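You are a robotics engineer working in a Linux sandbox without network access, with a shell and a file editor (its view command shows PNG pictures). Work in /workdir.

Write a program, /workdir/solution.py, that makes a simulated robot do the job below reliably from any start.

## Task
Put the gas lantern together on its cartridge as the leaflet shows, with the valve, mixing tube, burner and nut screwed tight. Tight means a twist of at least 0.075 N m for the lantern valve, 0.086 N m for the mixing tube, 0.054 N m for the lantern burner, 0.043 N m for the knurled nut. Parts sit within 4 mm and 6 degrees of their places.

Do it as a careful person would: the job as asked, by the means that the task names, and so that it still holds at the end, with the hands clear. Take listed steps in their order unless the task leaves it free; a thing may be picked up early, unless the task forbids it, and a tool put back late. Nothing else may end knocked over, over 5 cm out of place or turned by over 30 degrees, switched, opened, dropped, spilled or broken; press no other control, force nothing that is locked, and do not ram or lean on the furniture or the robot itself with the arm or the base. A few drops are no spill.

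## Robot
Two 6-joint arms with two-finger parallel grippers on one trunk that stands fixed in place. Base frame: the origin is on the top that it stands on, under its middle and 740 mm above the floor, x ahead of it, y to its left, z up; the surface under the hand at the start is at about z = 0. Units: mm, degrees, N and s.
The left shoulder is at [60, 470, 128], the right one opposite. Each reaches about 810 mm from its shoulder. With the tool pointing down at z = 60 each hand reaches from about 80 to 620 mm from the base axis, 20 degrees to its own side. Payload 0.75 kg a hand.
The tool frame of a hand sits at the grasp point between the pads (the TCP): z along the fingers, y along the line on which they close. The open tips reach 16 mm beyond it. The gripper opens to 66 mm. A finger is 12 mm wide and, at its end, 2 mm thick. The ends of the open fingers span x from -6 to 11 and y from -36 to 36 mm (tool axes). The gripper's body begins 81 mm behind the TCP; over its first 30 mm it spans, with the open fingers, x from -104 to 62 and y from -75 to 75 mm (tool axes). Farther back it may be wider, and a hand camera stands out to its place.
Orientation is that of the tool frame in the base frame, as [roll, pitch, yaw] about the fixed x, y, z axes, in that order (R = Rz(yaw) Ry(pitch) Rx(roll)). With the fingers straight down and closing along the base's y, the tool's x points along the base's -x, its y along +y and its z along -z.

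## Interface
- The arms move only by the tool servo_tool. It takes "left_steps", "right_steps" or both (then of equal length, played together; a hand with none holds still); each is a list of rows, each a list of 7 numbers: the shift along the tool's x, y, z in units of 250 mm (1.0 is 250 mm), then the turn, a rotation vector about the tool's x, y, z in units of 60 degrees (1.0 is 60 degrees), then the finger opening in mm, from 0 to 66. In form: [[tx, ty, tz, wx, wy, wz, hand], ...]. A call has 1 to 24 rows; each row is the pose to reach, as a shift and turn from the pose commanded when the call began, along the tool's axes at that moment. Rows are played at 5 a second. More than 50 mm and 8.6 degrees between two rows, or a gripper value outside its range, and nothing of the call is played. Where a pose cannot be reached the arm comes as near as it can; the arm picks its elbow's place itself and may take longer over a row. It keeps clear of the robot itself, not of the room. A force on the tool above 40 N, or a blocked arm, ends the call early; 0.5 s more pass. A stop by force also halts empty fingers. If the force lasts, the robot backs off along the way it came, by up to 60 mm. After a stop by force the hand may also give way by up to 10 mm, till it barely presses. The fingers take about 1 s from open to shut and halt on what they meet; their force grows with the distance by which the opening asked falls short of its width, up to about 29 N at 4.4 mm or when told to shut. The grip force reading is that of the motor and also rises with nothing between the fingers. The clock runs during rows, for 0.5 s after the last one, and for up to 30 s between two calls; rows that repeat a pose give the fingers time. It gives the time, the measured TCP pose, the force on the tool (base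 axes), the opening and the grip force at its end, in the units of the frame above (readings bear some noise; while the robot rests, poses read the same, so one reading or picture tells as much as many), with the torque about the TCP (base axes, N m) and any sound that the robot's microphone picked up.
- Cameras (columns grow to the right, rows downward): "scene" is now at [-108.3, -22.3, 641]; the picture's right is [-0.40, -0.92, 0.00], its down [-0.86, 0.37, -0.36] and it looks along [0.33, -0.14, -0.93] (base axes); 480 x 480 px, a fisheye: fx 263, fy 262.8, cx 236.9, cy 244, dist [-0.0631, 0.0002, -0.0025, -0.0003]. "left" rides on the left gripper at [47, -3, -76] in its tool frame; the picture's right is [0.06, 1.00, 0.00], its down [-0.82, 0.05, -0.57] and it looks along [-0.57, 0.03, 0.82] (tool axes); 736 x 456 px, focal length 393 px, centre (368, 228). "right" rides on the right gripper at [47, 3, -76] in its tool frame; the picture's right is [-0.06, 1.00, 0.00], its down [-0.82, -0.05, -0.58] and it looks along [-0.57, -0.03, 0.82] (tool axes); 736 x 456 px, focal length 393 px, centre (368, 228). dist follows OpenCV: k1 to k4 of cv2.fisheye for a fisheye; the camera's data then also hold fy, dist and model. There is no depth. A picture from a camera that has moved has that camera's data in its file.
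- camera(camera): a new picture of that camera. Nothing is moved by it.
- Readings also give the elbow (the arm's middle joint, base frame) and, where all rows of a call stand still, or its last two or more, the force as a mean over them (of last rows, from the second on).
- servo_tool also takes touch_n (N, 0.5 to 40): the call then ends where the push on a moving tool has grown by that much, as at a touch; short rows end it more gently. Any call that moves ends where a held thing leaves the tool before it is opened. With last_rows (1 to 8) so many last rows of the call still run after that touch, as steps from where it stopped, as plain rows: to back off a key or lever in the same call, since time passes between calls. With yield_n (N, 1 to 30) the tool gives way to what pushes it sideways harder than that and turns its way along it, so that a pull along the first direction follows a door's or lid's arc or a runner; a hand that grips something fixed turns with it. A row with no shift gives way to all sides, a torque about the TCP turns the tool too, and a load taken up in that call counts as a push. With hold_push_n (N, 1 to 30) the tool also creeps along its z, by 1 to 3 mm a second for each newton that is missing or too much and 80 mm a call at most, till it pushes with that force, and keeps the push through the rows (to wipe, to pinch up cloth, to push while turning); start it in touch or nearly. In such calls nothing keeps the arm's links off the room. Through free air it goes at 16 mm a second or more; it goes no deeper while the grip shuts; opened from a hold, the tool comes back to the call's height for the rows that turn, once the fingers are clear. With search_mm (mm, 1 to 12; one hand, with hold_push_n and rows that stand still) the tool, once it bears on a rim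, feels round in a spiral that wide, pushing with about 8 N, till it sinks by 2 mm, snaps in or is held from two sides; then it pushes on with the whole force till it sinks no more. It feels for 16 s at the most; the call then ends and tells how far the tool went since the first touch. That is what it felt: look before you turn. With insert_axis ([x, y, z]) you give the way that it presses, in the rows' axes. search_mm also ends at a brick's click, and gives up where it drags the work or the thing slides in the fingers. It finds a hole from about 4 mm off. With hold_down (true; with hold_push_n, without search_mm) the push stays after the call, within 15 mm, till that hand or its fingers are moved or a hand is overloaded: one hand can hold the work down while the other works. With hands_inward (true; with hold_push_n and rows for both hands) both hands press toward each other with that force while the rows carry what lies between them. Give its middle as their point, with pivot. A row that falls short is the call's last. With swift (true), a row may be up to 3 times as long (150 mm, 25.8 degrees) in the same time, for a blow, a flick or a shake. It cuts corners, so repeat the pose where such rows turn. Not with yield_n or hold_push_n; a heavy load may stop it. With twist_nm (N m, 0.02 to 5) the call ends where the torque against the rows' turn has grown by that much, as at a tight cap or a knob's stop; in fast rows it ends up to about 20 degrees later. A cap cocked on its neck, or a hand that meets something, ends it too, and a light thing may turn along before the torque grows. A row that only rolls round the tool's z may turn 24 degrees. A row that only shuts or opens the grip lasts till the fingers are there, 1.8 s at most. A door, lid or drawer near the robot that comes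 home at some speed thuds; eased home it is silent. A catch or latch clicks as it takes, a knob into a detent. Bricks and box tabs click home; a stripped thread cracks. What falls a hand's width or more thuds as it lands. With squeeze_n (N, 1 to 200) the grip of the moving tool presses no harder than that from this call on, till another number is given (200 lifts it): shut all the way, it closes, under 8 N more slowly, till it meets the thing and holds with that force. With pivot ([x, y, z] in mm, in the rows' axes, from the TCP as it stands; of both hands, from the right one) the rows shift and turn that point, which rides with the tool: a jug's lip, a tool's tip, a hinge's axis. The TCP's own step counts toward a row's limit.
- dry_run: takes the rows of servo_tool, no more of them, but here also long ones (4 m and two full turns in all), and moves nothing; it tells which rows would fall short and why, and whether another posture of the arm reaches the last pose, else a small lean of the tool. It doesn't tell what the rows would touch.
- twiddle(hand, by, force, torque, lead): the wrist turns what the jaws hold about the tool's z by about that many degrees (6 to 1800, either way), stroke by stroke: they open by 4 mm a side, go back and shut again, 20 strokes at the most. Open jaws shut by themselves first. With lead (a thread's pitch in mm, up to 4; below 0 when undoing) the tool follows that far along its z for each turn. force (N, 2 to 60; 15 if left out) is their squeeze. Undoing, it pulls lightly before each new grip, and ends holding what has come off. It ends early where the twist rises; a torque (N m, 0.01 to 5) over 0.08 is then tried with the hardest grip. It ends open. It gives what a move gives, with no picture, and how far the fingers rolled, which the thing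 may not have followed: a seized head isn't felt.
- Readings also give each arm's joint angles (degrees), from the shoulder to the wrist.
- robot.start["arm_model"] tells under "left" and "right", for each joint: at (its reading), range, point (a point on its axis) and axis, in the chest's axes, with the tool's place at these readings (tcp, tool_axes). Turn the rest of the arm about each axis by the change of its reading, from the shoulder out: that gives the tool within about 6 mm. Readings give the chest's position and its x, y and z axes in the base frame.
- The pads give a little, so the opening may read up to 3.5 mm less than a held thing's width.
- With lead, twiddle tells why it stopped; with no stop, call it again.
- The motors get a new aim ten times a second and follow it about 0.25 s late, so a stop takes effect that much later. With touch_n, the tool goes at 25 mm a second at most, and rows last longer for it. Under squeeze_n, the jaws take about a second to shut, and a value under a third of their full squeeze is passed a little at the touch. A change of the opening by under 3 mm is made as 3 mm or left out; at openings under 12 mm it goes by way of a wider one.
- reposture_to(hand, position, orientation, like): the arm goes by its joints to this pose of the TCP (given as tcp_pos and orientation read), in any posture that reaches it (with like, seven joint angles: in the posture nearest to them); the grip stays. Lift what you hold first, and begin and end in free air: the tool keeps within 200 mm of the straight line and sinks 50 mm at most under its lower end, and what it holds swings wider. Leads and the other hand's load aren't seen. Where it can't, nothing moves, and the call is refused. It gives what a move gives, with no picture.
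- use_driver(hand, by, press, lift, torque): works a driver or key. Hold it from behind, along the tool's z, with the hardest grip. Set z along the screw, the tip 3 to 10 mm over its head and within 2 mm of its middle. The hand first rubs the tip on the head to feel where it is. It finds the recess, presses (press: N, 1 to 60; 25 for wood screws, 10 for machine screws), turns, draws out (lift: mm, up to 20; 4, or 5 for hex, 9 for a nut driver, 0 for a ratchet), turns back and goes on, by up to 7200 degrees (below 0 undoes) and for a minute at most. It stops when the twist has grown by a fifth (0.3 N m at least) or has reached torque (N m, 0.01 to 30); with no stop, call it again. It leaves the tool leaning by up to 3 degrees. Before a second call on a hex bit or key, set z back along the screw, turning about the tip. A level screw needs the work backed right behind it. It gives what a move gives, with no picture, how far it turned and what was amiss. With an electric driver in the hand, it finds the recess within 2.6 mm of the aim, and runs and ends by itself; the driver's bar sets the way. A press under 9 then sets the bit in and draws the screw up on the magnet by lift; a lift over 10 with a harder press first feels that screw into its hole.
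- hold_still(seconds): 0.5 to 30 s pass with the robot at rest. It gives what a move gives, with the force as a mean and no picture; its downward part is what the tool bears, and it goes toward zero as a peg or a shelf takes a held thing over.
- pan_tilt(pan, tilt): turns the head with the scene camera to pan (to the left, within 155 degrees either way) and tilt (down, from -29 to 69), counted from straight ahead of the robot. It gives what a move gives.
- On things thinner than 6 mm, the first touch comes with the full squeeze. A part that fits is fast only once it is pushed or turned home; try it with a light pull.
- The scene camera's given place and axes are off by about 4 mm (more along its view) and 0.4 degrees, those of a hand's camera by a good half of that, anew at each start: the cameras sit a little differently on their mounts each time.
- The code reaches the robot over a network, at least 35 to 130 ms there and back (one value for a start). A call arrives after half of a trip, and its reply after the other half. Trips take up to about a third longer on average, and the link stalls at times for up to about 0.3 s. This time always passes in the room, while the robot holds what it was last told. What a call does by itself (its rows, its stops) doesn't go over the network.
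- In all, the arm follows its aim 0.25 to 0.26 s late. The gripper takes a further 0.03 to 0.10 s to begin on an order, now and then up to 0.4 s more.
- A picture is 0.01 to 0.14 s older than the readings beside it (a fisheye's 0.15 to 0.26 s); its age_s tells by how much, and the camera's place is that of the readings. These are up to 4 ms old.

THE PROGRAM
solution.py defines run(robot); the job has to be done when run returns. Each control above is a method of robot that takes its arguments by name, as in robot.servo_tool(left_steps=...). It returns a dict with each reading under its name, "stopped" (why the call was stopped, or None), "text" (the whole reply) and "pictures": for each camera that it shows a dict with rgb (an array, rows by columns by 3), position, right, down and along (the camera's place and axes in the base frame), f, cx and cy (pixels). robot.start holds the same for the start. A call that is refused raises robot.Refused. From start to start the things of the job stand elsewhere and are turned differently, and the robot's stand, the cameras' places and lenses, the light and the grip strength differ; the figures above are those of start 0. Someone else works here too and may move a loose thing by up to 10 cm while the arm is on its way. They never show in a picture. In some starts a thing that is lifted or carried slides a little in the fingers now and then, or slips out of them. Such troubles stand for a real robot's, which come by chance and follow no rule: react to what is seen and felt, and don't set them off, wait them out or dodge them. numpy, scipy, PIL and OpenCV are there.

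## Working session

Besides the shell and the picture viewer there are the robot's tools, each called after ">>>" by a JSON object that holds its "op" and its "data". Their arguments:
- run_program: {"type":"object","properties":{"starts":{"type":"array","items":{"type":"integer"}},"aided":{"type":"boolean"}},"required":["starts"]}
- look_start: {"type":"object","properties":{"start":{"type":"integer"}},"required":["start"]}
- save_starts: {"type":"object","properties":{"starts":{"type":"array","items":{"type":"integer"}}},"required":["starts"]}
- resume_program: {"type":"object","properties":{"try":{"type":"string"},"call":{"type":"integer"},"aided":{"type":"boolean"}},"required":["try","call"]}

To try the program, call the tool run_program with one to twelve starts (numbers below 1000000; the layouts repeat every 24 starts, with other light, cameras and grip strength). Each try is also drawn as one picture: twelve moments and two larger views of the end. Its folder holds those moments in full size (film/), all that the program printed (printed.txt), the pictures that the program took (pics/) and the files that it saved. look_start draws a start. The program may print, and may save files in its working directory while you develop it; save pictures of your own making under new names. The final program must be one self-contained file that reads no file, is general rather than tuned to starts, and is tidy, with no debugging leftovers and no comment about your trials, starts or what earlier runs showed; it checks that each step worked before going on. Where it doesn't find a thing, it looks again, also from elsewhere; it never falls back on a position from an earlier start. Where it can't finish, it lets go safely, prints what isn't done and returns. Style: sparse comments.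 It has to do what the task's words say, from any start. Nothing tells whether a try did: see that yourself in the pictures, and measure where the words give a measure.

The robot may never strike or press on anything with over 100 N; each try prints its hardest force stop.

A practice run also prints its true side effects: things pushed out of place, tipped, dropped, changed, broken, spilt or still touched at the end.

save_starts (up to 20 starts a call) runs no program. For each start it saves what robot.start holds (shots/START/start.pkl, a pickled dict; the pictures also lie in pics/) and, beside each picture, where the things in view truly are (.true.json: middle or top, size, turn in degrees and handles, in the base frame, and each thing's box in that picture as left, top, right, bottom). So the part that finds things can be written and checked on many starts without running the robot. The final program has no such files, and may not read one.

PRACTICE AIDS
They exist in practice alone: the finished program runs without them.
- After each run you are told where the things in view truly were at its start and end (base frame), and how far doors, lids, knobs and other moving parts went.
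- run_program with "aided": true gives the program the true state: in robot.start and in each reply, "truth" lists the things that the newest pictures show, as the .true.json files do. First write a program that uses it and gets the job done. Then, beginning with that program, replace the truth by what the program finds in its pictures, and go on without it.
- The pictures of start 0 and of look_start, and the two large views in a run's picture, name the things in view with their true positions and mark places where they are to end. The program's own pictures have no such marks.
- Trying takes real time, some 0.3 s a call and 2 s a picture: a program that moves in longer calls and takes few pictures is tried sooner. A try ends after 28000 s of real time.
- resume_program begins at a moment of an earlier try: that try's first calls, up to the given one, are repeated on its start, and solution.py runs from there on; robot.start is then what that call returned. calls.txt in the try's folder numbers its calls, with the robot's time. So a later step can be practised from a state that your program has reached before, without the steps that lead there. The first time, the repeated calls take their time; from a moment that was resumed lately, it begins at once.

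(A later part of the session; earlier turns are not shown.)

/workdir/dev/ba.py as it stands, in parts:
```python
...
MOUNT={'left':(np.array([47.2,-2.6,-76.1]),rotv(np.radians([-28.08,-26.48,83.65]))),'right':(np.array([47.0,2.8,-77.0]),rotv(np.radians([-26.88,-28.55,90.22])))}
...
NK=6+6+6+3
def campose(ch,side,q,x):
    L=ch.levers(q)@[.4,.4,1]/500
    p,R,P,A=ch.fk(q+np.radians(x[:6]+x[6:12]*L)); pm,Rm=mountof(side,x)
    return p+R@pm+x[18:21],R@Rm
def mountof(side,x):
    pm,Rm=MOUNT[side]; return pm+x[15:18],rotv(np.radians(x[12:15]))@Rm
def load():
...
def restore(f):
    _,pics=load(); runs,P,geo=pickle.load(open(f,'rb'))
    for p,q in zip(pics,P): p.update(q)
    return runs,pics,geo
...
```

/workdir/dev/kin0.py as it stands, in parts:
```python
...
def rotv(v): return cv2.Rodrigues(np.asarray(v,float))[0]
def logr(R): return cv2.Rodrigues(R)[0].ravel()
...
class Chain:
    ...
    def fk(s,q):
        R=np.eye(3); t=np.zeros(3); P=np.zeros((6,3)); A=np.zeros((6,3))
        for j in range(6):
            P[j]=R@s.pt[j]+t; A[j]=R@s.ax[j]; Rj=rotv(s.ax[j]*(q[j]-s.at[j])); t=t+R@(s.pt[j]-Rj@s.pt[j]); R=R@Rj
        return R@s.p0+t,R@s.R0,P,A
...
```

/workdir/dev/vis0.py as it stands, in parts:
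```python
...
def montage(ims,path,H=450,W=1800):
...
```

```bash
cd /workdir; python3 -c "import matplotlib; print(matplotlib.__version__)"; cat > dev/k3.py <<'E'
import pickle,numpy as np,cv2
np.set_printoptions(suppress=True,precision=2,linewidth=200)
im=np.full((3*2*150,6*300,3),255,np.uint8)
for a,run in enumerate(('009_start0','009_start5','009_start21')):
    for k,(side,pos,L) in enumerate(pickle.load(open(f'runs/{run}/log.pkl','rb'))):
        L=np.degrees(L); lag=L[:,0]-L[:,1]
        print(run,side,pos,'hi',lag.max(0),'lo',lag.min(0),'half',np.ptp(lag,axis=0)/2)
        if a==0 and k==1: 
            for l in L: print('   ',l[0]-L[0,0],l[1]-L[0,0],l[0]-l[1])
E
python3 dev/k3.py
```

```text
009_start0 left [170, 10, 270] hi [0.21 0.3  0.12 0.28 0.61 0.24] lo [-0.16 -2.69 -1.12 -0.32 -0.27 -0.43] half [0.19 1.5  0.62 0.3  0.44 0.34]
009_start0 left [170, 20, 140] hi [ 0.18 -0.02  0.07  0.3   0.41  0.36] lo [-0.16 -2.6  -1.11 -0.3  -0.21 -0.34] half [0.17 1.29 0.59 0.3  0.31 0.35]
    [0. 0. 0. 0. 0. 0.] [-0.06  2.37 -0.07 -0.3   0.2  -0.05] [ 0.06 -2.37  0.07  0.3  -0.2   0.05]
    [ 0.3   0.8   0.65  0.4  -0.4   0.4 ] [ 0.12  2.31  0.95  0.3  -0.45  0.04] [ 0.18 -1.51 -0.3   0.1   0.05  0.36]
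    [ 0.6  1.6  1.3  0.8 -0.8  0.8] [ 0.43  2.31  1.26  0.88 -0.69  0.75] [ 0.17 -0.71  0.04 -0.08 -0.11  0.05]
    [ 0.45  1.2   0.98  0.6  -0.6   0.6 ] [ 0.44  2.33  1.25  0.81 -0.61  0.71] [ 0.01 -1.13 -0.27 -0.21  0.01 -0.11]
    [ 0.3   0.8   0.65  0.4  -0.4   0.4 ] [ 0.43  2.29  1.26  0.42 -0.47  0.74] [-0.13 -1.49 -0.61 -0.02  0.07 -0.34]
    [ 0.15  0.4   0.33  0.2  -0.2   0.2 ] [ 0.26  2.28  1.03  0.41 -0.31  0.05] [-0.11 -1.88 -0.7  -0.21  0.11  0.15]
    [0. 0. 0. 0. 0. 0.] [0.11 2.28 0.68 0.1  0.   0.05] [-0.11 -2.28 -0.68 -0.1  -0.   -0.05]
    [-0.15 -0.4  -0.33 -0.2   0.2  -0.2 ] [-0.08  2.09  0.25 -0.25  0.13 -0.12] [-0.07 -2.49 -0.57  0.05  0.07 -0.08]
    [-0.3  -0.8  -0.65 -0.4   0.4  -0.4 ] [-0.26  1.8  -0.17 -0.26  0.48 -0.26] [-0.04 -2.6  -0.48 -0.14 -0.08 -0.14]
    [-0.36 -0.96 -0.78 -0.48  0.48 -0.48] [-0.33  1.57 -0.25 -0.26  0.51 -0.29] [-0.03 -2.53 -0.53 -0.22 -0.03 -0.19]
    [-0.42 -1.12 -0.91 -0.56  0.56 -0.56] [-0.42  1.32 -0.25 -0.26  0.51 -0.38] [-0.   -2.44 -0.66 -0.3   0.05 -0.18]
    [-0.48 -1.28 -1.04 -0.64  0.64 -0.64] [-0.5   1.16 -0.47 -0.52  0.71 -0.46] [ 0.02 -2.44 -0.57 -0.12 -0.07 -0.18]
    [-0.54 -1.44 -1.17 -0.72  0.72 -0.72] [-0.48  0.96 -0.55 -0.61  0.64 -0.45] [-0.06 -2.4  -0.62 -0.11  0.08 -0.27]
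    [-0.6 -1.6 -1.3 -0.8  0.8 -0.8] [-0.55  0.88 -0.75 -0.61  0.83 -0.48] [-0.05 -2.48 -0.55 -0.19 -0.03 -0.32]
    [-0.3  -0.8  -0.65 -0.4   0.4  -0.4 ] [-0.4   0.81 -0.65 -0.61  0.61 -0.35] [ 0.1  -1.61 -0.    0.21 -0.21 -0.05]
    [0. 0. 0. 0. 0. 0.] [-0.16  0.78  0.02 -0.09  0.19 -0.23] [ 0.16 -0.78 -0.02  0.09 -0.19  0.23]
    [ 0.15  0.4   0.33  0.2  -0.2   0.2 ] [-0.01  0.81  0.35  0.09 -0.09 -0.16] [ 0.16 -0.41 -0.03  0.11 -0.11  0.36]
    [ 0.3   0.8   0.65  0.4  -0.4   0.4 ] [ 0.14  0.82  0.86  0.31 -0.49  0.05] [ 0.16 -0.02 -0.21  0.09  0.09  0.35]
    [ 0.36  0.96  0.78  0.48 -0.48  0.48] [ 0.34  1.19  0.87  0.26 -0.47  0.71] [ 0.02 -0.23 -0.09  0.22 -0.01 -0.23]
    [ 0.42  1.12  0.91  0.56 -0.56  0.56] [ 0.37  1.21  1.21  0.48 -0.73  0.75] [ 0.05 -0.09 -0.3   0.08  0.17 -0.19]
    [ 0.48  1.28  1.04  0.64 -0.64  0.64] [ 0.42  1.51  1.28  0.46 -0.79  0.73] [ 0.06 -0.23 -0.24  0.18  0.15 -0.09]
    [ 0.54  1.44  1.17  0.72 -0.72  0.72] [ 0.48  1.53  1.46  0.63 -0.8   0.84] [ 0.06 -0.09 -0.29  0.09  0.08 -0.12]
    [ 0.6  1.6  1.3  0.8 -0.8  0.8] [ 0.52  1.87  1.57  0.61 -0.9   0.82] [ 0.08 -0.27 -0.27  0.19  0.1  -0.02]
    [ 0.6  1.6  1.3  0.8 -0.8  0.8] [ 0.53  1.88  1.61  0.61 -0.91  0.82] [ 0.07 -0.28 -0.31  0.19  0.11 -0.02]
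    [ 0.6  1.6  1.3  0.8 -0.8  0.8] [ 0.54  1.89  1.63  0.62 -0.92  0.82] [ 0.06 -0.29 -0.33  0.18  0.12 -0.02]
    [-0.6 -1.6 -1.3 -0.8  0.8 -0.8] [-0.44  0.78 -0.47 -0.71  0.63 -0.57] [-0.16 -2.38 -0.83 -0.09  0.17 -0.23]
    [ 0.6  1.6  1.3  0.8 -0.8  0.8] [ 0.46  1.78  1.63  0.62 -0.97  0.53] [ 0.14 -0.18 -0.33  0.18  0.17  0.27]
    [-0.6 -1.6 -1.3 -0.8  0.8 -0.8] [-0.47  0.73 -0.19 -0.72  0.39 -0.78] [-0.13 -2.33 -1.11 -0.08  0.41 -0.02]
009_start0 left [200, 250, 140] hi [0.15 0.33 0.36 0.44 0.26 0.28] lo [-0.47 -1.37 -0.88 -0.21 -0.52 -0.63] half [0.31 0.85 0.62 0.33 0.39 0.46]
009_start0 right [170, -10, 270] hi [0.26 0.15 0.04 0.24 0.24 0.24] lo [-0.28 -2.71 -0.83 -0.22 -0.33 -0.36] half [0.27 1.43 0.43 0.23 0.28 0.3 ]
009_start0 right [170, -20, 140] hi [ 0.24 -0.18  0.33  0.21  0.27  0.42] lo [-0.22 -2.57 -0.94 -0.33 -0.57 -0.27] half [0.23 1.2  0.64 0.27 0.42 0.34]
009_start0 right [200, -250, 140] hi [0.21 0.38 0.2  0.4  0.36 0.51] lo [-0.49 -1.31 -0.88 -0.36 -0.38 -0.78] half [0.35 0.85 0.54 0.38 0.37 0.64]
009_start5 left [170, 10, 270] hi [0.28 0.07 0.28 0.18 0.63 0.42] lo [-0.16 -2.7  -1.38 -0.31 -0.46 -0.45] half [0.22 1.39 0.83 0.25 0.55 0.44]
009_start5 left [170, 20, 140] hi [0.25 0.   0.19 0.22 0.27 0.46] lo [-0.25 -2.72 -0.8  -0.25 -0.24 -0.36] half [0.25 1.36 0.49 0.24 0.26 0.41]
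009_start5 left [200, 250, 140] hi [0.15 0.32 0.2  0.44 0.32 0.31] lo [-0.29 -1.51 -0.86 -0.3  -0.4  -0.47] half [0.22 0.91 0.53 0.37 0.36 0.39]
009_start5 right [170, -10, 270] hi [0.3  0.27 0.34 0.21 0.44 0.44] lo [-0.2  -2.99 -1.24 -0.39 -0.47 -0.46] half [0.25 1.63 0.79 0.3  0.46 0.45]
009_start5 right [170, -20, 140] hi [ 0.23 -0.1   0.22  0.39  0.21  0.45] lo [-0.24 -2.75 -0.76 -0.36 -0.34 -0.25] half [0.23 1.32 0.49 0.37 0.28 0.35]
009_start5 right [200, -250, 140] hi [0.32 0.27 0.23 0.29 0.25 0.59] lo [-0.3  -1.64 -0.83 -0.38 -0.36 -0.43] half [0.31 0.95 0.53 0.33 0.3  0.51]
009_start21 left [170, 10, 270] hi [ 0.25 -0.02  0.63  0.33  0.44  0.33] lo [-0.27 -2.95 -0.99 -0.17 -0.65 -0.25] half [0.26 1.47 0.81 0.25 0.55 0.29]
009_start21 left [170, 20, 140] hi [ 0.19 -0.02  0.22  0.3   0.79  0.36] lo [-0.22 -2.61 -1.51 -0.29 -0.34 -0.42] half [0.2  1.3  0.86 0.3  0.57 0.39]
009_start21 left [200, 250, 140] hi [0.17 0.46 0.24 0.41 0.22 0.57] lo [-0.48 -1.43 -0.86 -0.29 -0.45 -0.45] half [0.32 0.95 0.55 0.35 0.34 0.51]
009_start21 right [170, -10, 270] hi [0.27 0.2  0.2  0.4  0.33 0.19] lo [-0.23 -2.61 -0.8  -0.28 -0.5  -0.17] half [0.25 1.4  0.5  0.34 0.42 0.18]
009_start21 right [170, -20, 140] hi [ 0.19 -0.06  0.76  0.32  0.25  0.38] lo [-0.26 -2.54 -0.82 -0.33 -0.43 -0.34] half [0.23 1.24 0.79 0.33 0.34 0.36]
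009_start21 right [200, -250, 140] hi [0.24 0.25 0.24 0.46 0.64 0.54] lo [-0.77 -1.32 -1.29 -0.42 -0.43 -0.61] half [0.51 0.78 0.77 0.44 0.54 0.58]Traceback (most recent call last):
  File "<string>", line 1, in <module>
    import matplotlib; print(matplotlib.__version__)
    ^^^^^^^^^^^^^^^^^
ModuleNotFoundError: No module named 'matplotlib'
```

```bash
cd /workdir; python3 - <<'E'
import sys; sys.path.insert(0,'dev')
from ba import *
runs,pics,geo=restore('dev/ba.pkl')
idx=[i for i,p in enumerate(pics) if p['src']=='008_start0']; print(idx[0],idx[-1])
ims=[pics[i]['pic']['rgb'] for i in (8,10,24,100,112,idx[1],idx[5],idx[17],idx[21])]
montage(ims,'pics/a.png',H=400,W=1950)
E
```

```text
180 236
```

View /workdir/pics/a.png

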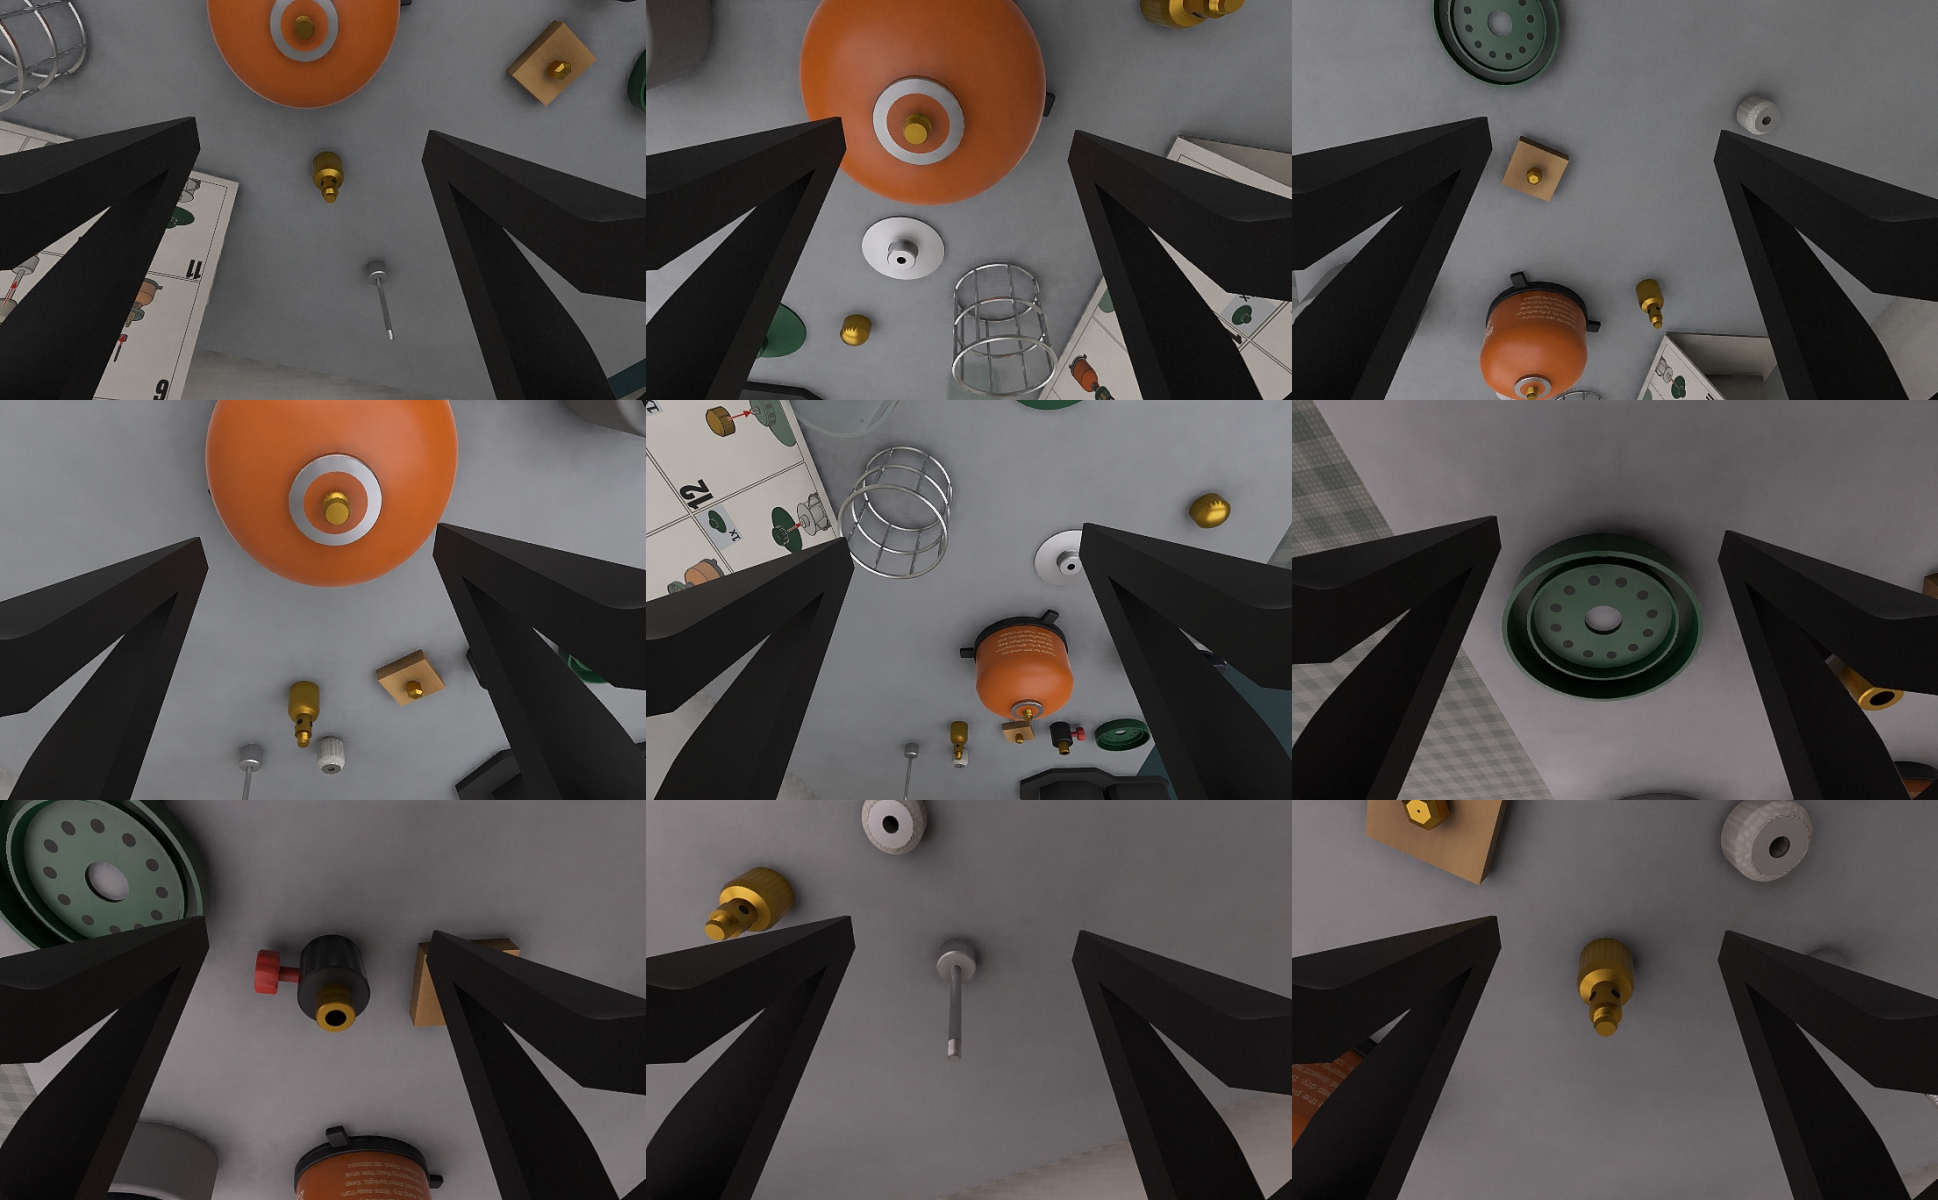

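View /workdir/runs/009_start5/film.png

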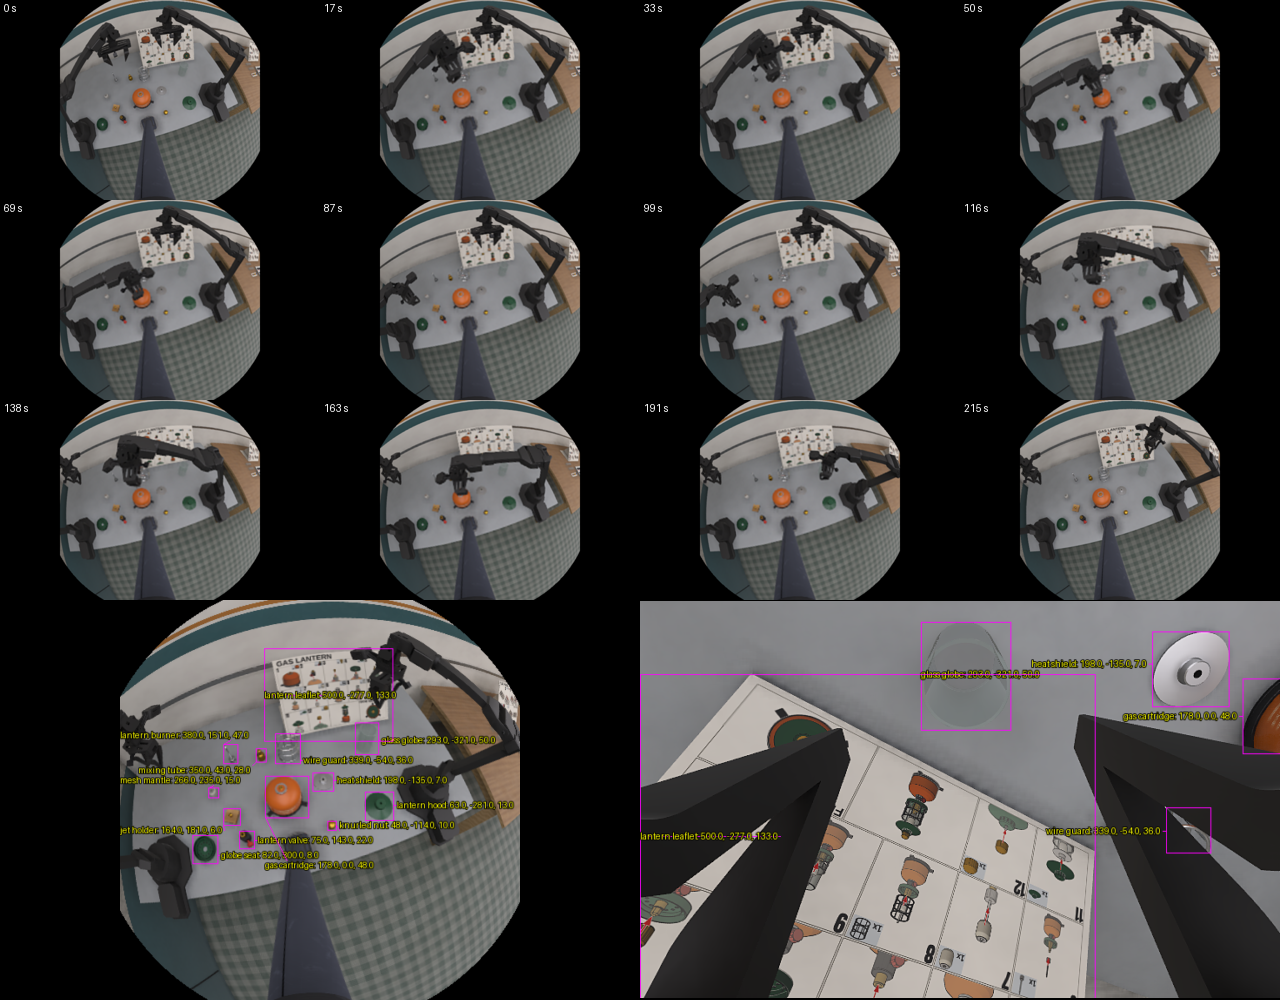

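```bash
cd /workdir; cat > dev/k4.py <<'E'
import sys; sys.path.insert(0,'dev')
from ba import *
from scipy.optimize import least_squares
runs,pics,geo=pickle.load(open('dev/ba.pkl','rb'))
for label,free in (('nosag',[]),('sag23',[7,8]),('sag235',[7,8,10]),('all',[7,8,9,10])):
  tot=[]
  for rk,r in runs.items():
    for side in MOUNT:
        P=[p for p in pics if p['run']==rk and p['side']==side]; ii=list(range(6))+free+list(range(12,21))
        def f(y):
            x=np.zeros(NK); x[ii]=y; out=[]
            for p in P:
                pk,Rk=campose(r['ch'][side],side,p['q'],x); out.append(np.r_[(p['p']-pk)/.25,np.degrees(logr(p['R']@Rk.T))/.06])
            return np.r_[np.concatenate(out),(x[12:18]-r['x'][side][12:18])/np.r_[[.03]*3,[.2]*3]]
        s=least_squares(f,r['x'][side][ii]); e=s.fun[:-6].reshape(-1,6)*np.r_[[.25]*3,[.06]*3]; tot.append(e)
        if label in('nosag','sag235'): print(label,rk,side,s.x,e.std(0))
  print(label,np.vstack(tot).std(0).round(3).tolist())
E
python3 dev/k4.py; python3 -c "
import pickle
D=pickle.load(open('/workdir/shots/0/start.pkl','rb')); p=D['pictures']['scene']; print({k:v for k,v in p.items() if k!='rgb'}); print([k for k in D])"
```

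```text
nosag start21 left [ 0.07  0.42 -0.67 -0.39  2.93 -2.02  0.01  0.    0.1  -0.52  2.98  0.27  6.59  0.04 -1.12] [0.1  0.14 0.21 0.05 0.04 0.04]
nosag start21 right [ 0.2  -0.09  0.1  -0.26 -2.54  3.29 -0.15  0.04 -0.05  0.72 -0.55  2.46 -7.66 -0.19 -0.14] [0.14 0.16 0.17 0.04 0.03 0.04]
nosag start0 left [ 0.45 -0.07 -0.31 -1.52 -0.76  1.56  0.07 -0.23 -0.26  0.47  0.68 -1.62 -4.21 -1.27 -1.15] [0.18 0.25 0.33 0.06 0.05 0.04]
nosag start0 right [-0.52 -0.46  0.05  1.45 -0.22  3.22 -0.38  0.1  -0.12  0.16  0.57  3.43 -0.85 -1.23 -1.38] [0.2  0.16 0.32 0.06 0.04 0.07]
nosag start5 left [ 0.16 -0.2   0.11 -0.39  1.75  2.48 -0.04  0.13  0.11 -2.15 -0.42  4.33  6.42 -0.12 -0.58] [0.1  0.12 0.17 0.04 0.04 0.04]
nosag start5 right [-0.03  0.38 -0.4   0.    2.09 -0.41  0.04  0.2  -0.11 -2.01 -0.25  2.64  5.09 -0.35 -0.99] [0.11 0.13 0.18 0.05 0.03 0.04]
nosag [0.156, 0.178, 0.265, 0.055, 0.044, 0.048]
sag23 [0.147, 0.183, 0.25, 0.05, 0.042, 0.048]
sag235 start21 left [ 0.06  0.48 -0.15 -0.39  2.91 -2.03 -0.04 -0.72  0.93  0.01 -0.    0.1  -0.51  2.98  0.28  6.54  0.11 -0.98] [0.09 0.14 0.22 0.04 0.04 0.04]
sag235 start21 right [ 0.19 -0.02 -0.17 -0.26 -2.56  3.27 -0.03  0.37 -0.21 -0.14  0.04 -0.05  0.72 -0.56  2.47 -7.83 -0.29  0.03] [0.14 0.16 0.16 0.04 0.03 0.04]
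sag235 start0 left [ 0.44  0.05 -0.38 -1.52 -0.81  1.56 -0.08  0.12 -1.16  0.06 -0.23 -0.26  0.48  0.68 -1.67 -4.28 -1.16 -0.91] [0.18 0.25 0.31 0.06 0.05 0.04]
sag235 start0 right [-0.54 -0.23 -0.22  1.44 -0.34  3.2  -0.15  0.44 -1.58 -0.39  0.1  -0.12  0.14  0.54  3.37 -1.1  -1.51 -0.77] [0.17 0.18 0.29 0.04 0.04 0.07]
sag235 start5 left [ 0.16 -0.16  0.26 -0.38  1.74  2.47 -0.02 -0.21 -0.89 -0.05  0.13  0.11 -2.15 -0.41  4.29  6.38 -0.08 -0.51] [0.1  0.11 0.17 0.04 0.04 0.04]
sag235 start5 right [-0.01  0.32 -0.21  0.    2.11 -0.4   0.03 -0.26  0.75  0.04  0.2  -0.11 -2.01 -0.24  2.66  5.25 -0.26 -1.13] [0.11 0.13 0.18 0.05 0.03 0.04]
sag235 [0.147, 0.182, 0.249, 0.048, 0.042, 0.048]
all [0.148, 0.181, 0.249, 0.047, 0.042, 0.048]
{'position': array([-108.3,  -22.3,  641. ]), 'right': array([-0.3962, -0.9182,  0.    ]), 'down': array([-0.8558,  0.3693, -0.3624]), 'along': array([ 0.3327, -0.1436, -0.932 ]), 'f': 263.0, 'cx': 236.9, 'cy': 244.0, 'fy': 262.8, 'dist': array([-0.0631,  0.0002, -0.0025, -0.0003]), 'model': 'fisheye', 'age_s': 0.206}
['stopped', 'text', 'time_s', 'left_tcp_pos', 'left_orientation', 'left_ft_force', 'left_wrist_torque', 'left_gripper_width', 'left_gripper_force', 'left_joint angles', 'left_elbow', 'right_tcp_pos', 'right_orientation', 'right_ft_force', 'right_wrist_torque', 'right_gripper_width', 'right_gripper_force', 'right_joint angles', 'right_elbow', 'chest position', 'chest axes', 'head pan, tilt', 'pictures', 'arm_model']
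```

```bash
cd /workdir; cat > dev/k5.py <<'E'
import sys; sys.path.insert(0,'dev')
from ba import *
from scipy.optimize import least_squares
runs,pics,geo=pickle.load(open('dev/ba.pkl','rb'))
def cp(ch,side,q,x,z):
    p,R,P,A=ch.fk(q+np.radians(x[:6])+np.r_[0,z[8:12]*(q[1:5]-np.radians([10,80,0,100]))*.01,z[12]*q[5]*.01]); pm,Rm=mountof(side,x)
    u=(P[2]-P[1])/306; w=(P[4]-P[2])/300
    p=p+A[1]*z[0]+u*z[1]+w*z[2]; Q=rotv(np.radians([z[3],z[4],0])+np.cross(A[0],A[1])*np.radians(z[5]))
    Q2=rotv(u*np.radians(z[6])); Q3=rotv(np.cross(A[1],w)*np.radians(z[7]))
    p=P[2]+Q3@(p-P[2]); p=P[1]+Q2@(p-P[1]); p=P[1]+Q@(p-P[1]); R=Q@Q2@Q3@R
    return p+R@pm+x[18:21],R@Rm
for label,free in (('none',[]),('tang',[0]),('len',[1,2]),('tilt',[3,4]),('roll',[5]),('upper',[6]),('fore',[7]),('gain',[8,9,11,12])):
  tot=[]; Z=[]
  for rk,r in runs.items():
    for side in MOUNT:
        P=[p for p in pics if p['run']==rk and p['side']==side]; ii=list(range(6))+list(range(12,21))
        def f(y):
            x=np.zeros(NK); x[ii]=y[:15]; z=np.zeros(13); z[free]=y[15:]; out=[]
            for p in P:
                pk,Rk=cp(r['ch'][side],side,p['q'],x,z); out.append(np.r_[(p['p']-pk)/.25,np.degrees(logr(p['R']@Rk.T))/.06])
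            return np.r_[np.concatenate(out),(x[12:18]-r['x'][side][12:18])/np.r_[[.03]*3,[.2]*3]]
        s=least_squares(f,np.r_[r['x'][side][ii],np.zeros(len(free))]); e=s.fun[:-6].reshape(-1,6)*np.r_[[.25]*3,[.06]*3]; tot.append(e); Z.append(np.r_[s.x[12],s.x[15:]].round(2).tolist())
  print(label,np.vstack(tot).std(0).round(3).tolist(),Z)
E
python3 dev/k5.py
```

```text
none [0.156, 0.178, 0.265, 0.055, 0.044, 0.048] [[6.59], [-7.66], [-4.21], [-0.85], [6.42], [5.09]]
tang [0.159, 0.172, 0.265, 0.055, 0.044, 0.048] [[6.53, 0.1], [-7.93, -0.5], [-4.23, 0.06], [-0.93, -0.18], [6.17, 0.4], [5.25, 0.28]]
len [0.147, 0.18, 0.258, 0.055, 0.044, 0.048] [[6.64, -0.14, -0.11], [-7.67, 0.2, 0.08], [-4.26, -0.31, 0.19], [-1.05, -0.27, 0.25], [6.32, 0.13, 0.18], [5.13, -0.07, -0.07]]
tilt [0.129, 0.168, 0.201, 0.041, 0.037, 0.039] [[6.55, -0.03, -0.01], [-8.15, 0.01, 0.12], [-4.39, -0.02, 0.14], [-1.24, 0.11, 0.18], [5.74, 0.02, 0.18], [5.68, 0.06, -0.2]]
roll [0.132, 0.163, 0.263, 0.055, 0.041, 0.039] [[6.56, -0.01], [-7.92, -0.13], [-4.28, -0.12], [-1.04, -0.18], [6.09, -0.13], [5.35, 0.14]]
upper [0.155, 0.183, 0.265, 0.052, 0.046, 0.046] [[6.52, 0.03], [-7.62, 0.02], [-4.2, -0.02], [-0.77, 0.05], [6.48, -0.03], [4.87, -0.09]]
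fore [0.152, 0.18, 0.265, 0.055, 0.043, 0.048] [[6.67, 0.03], [-7.65, -0.0], [-4.12, 0.04], [-0.81, -0.01], [6.47, 0.01], [5.05, 0.01]]
gain [0.147, 0.185, 0.249, 0.05, 0.042, 0.048] [[6.5, -0.08, -0.05, 0.08, -0.01], [-7.76, 0.01, 0.07, 0.01, 0.01], [-4.29, -0.12, 0.01, 0.07, -0.01], [-1.17, -0.24, -0.0, 0.08, 0.0], [6.37, 0.06, 0.12, 0.18, -0.0], [5.19, 0.04, 0.01, 0.03, -0.0]]
```

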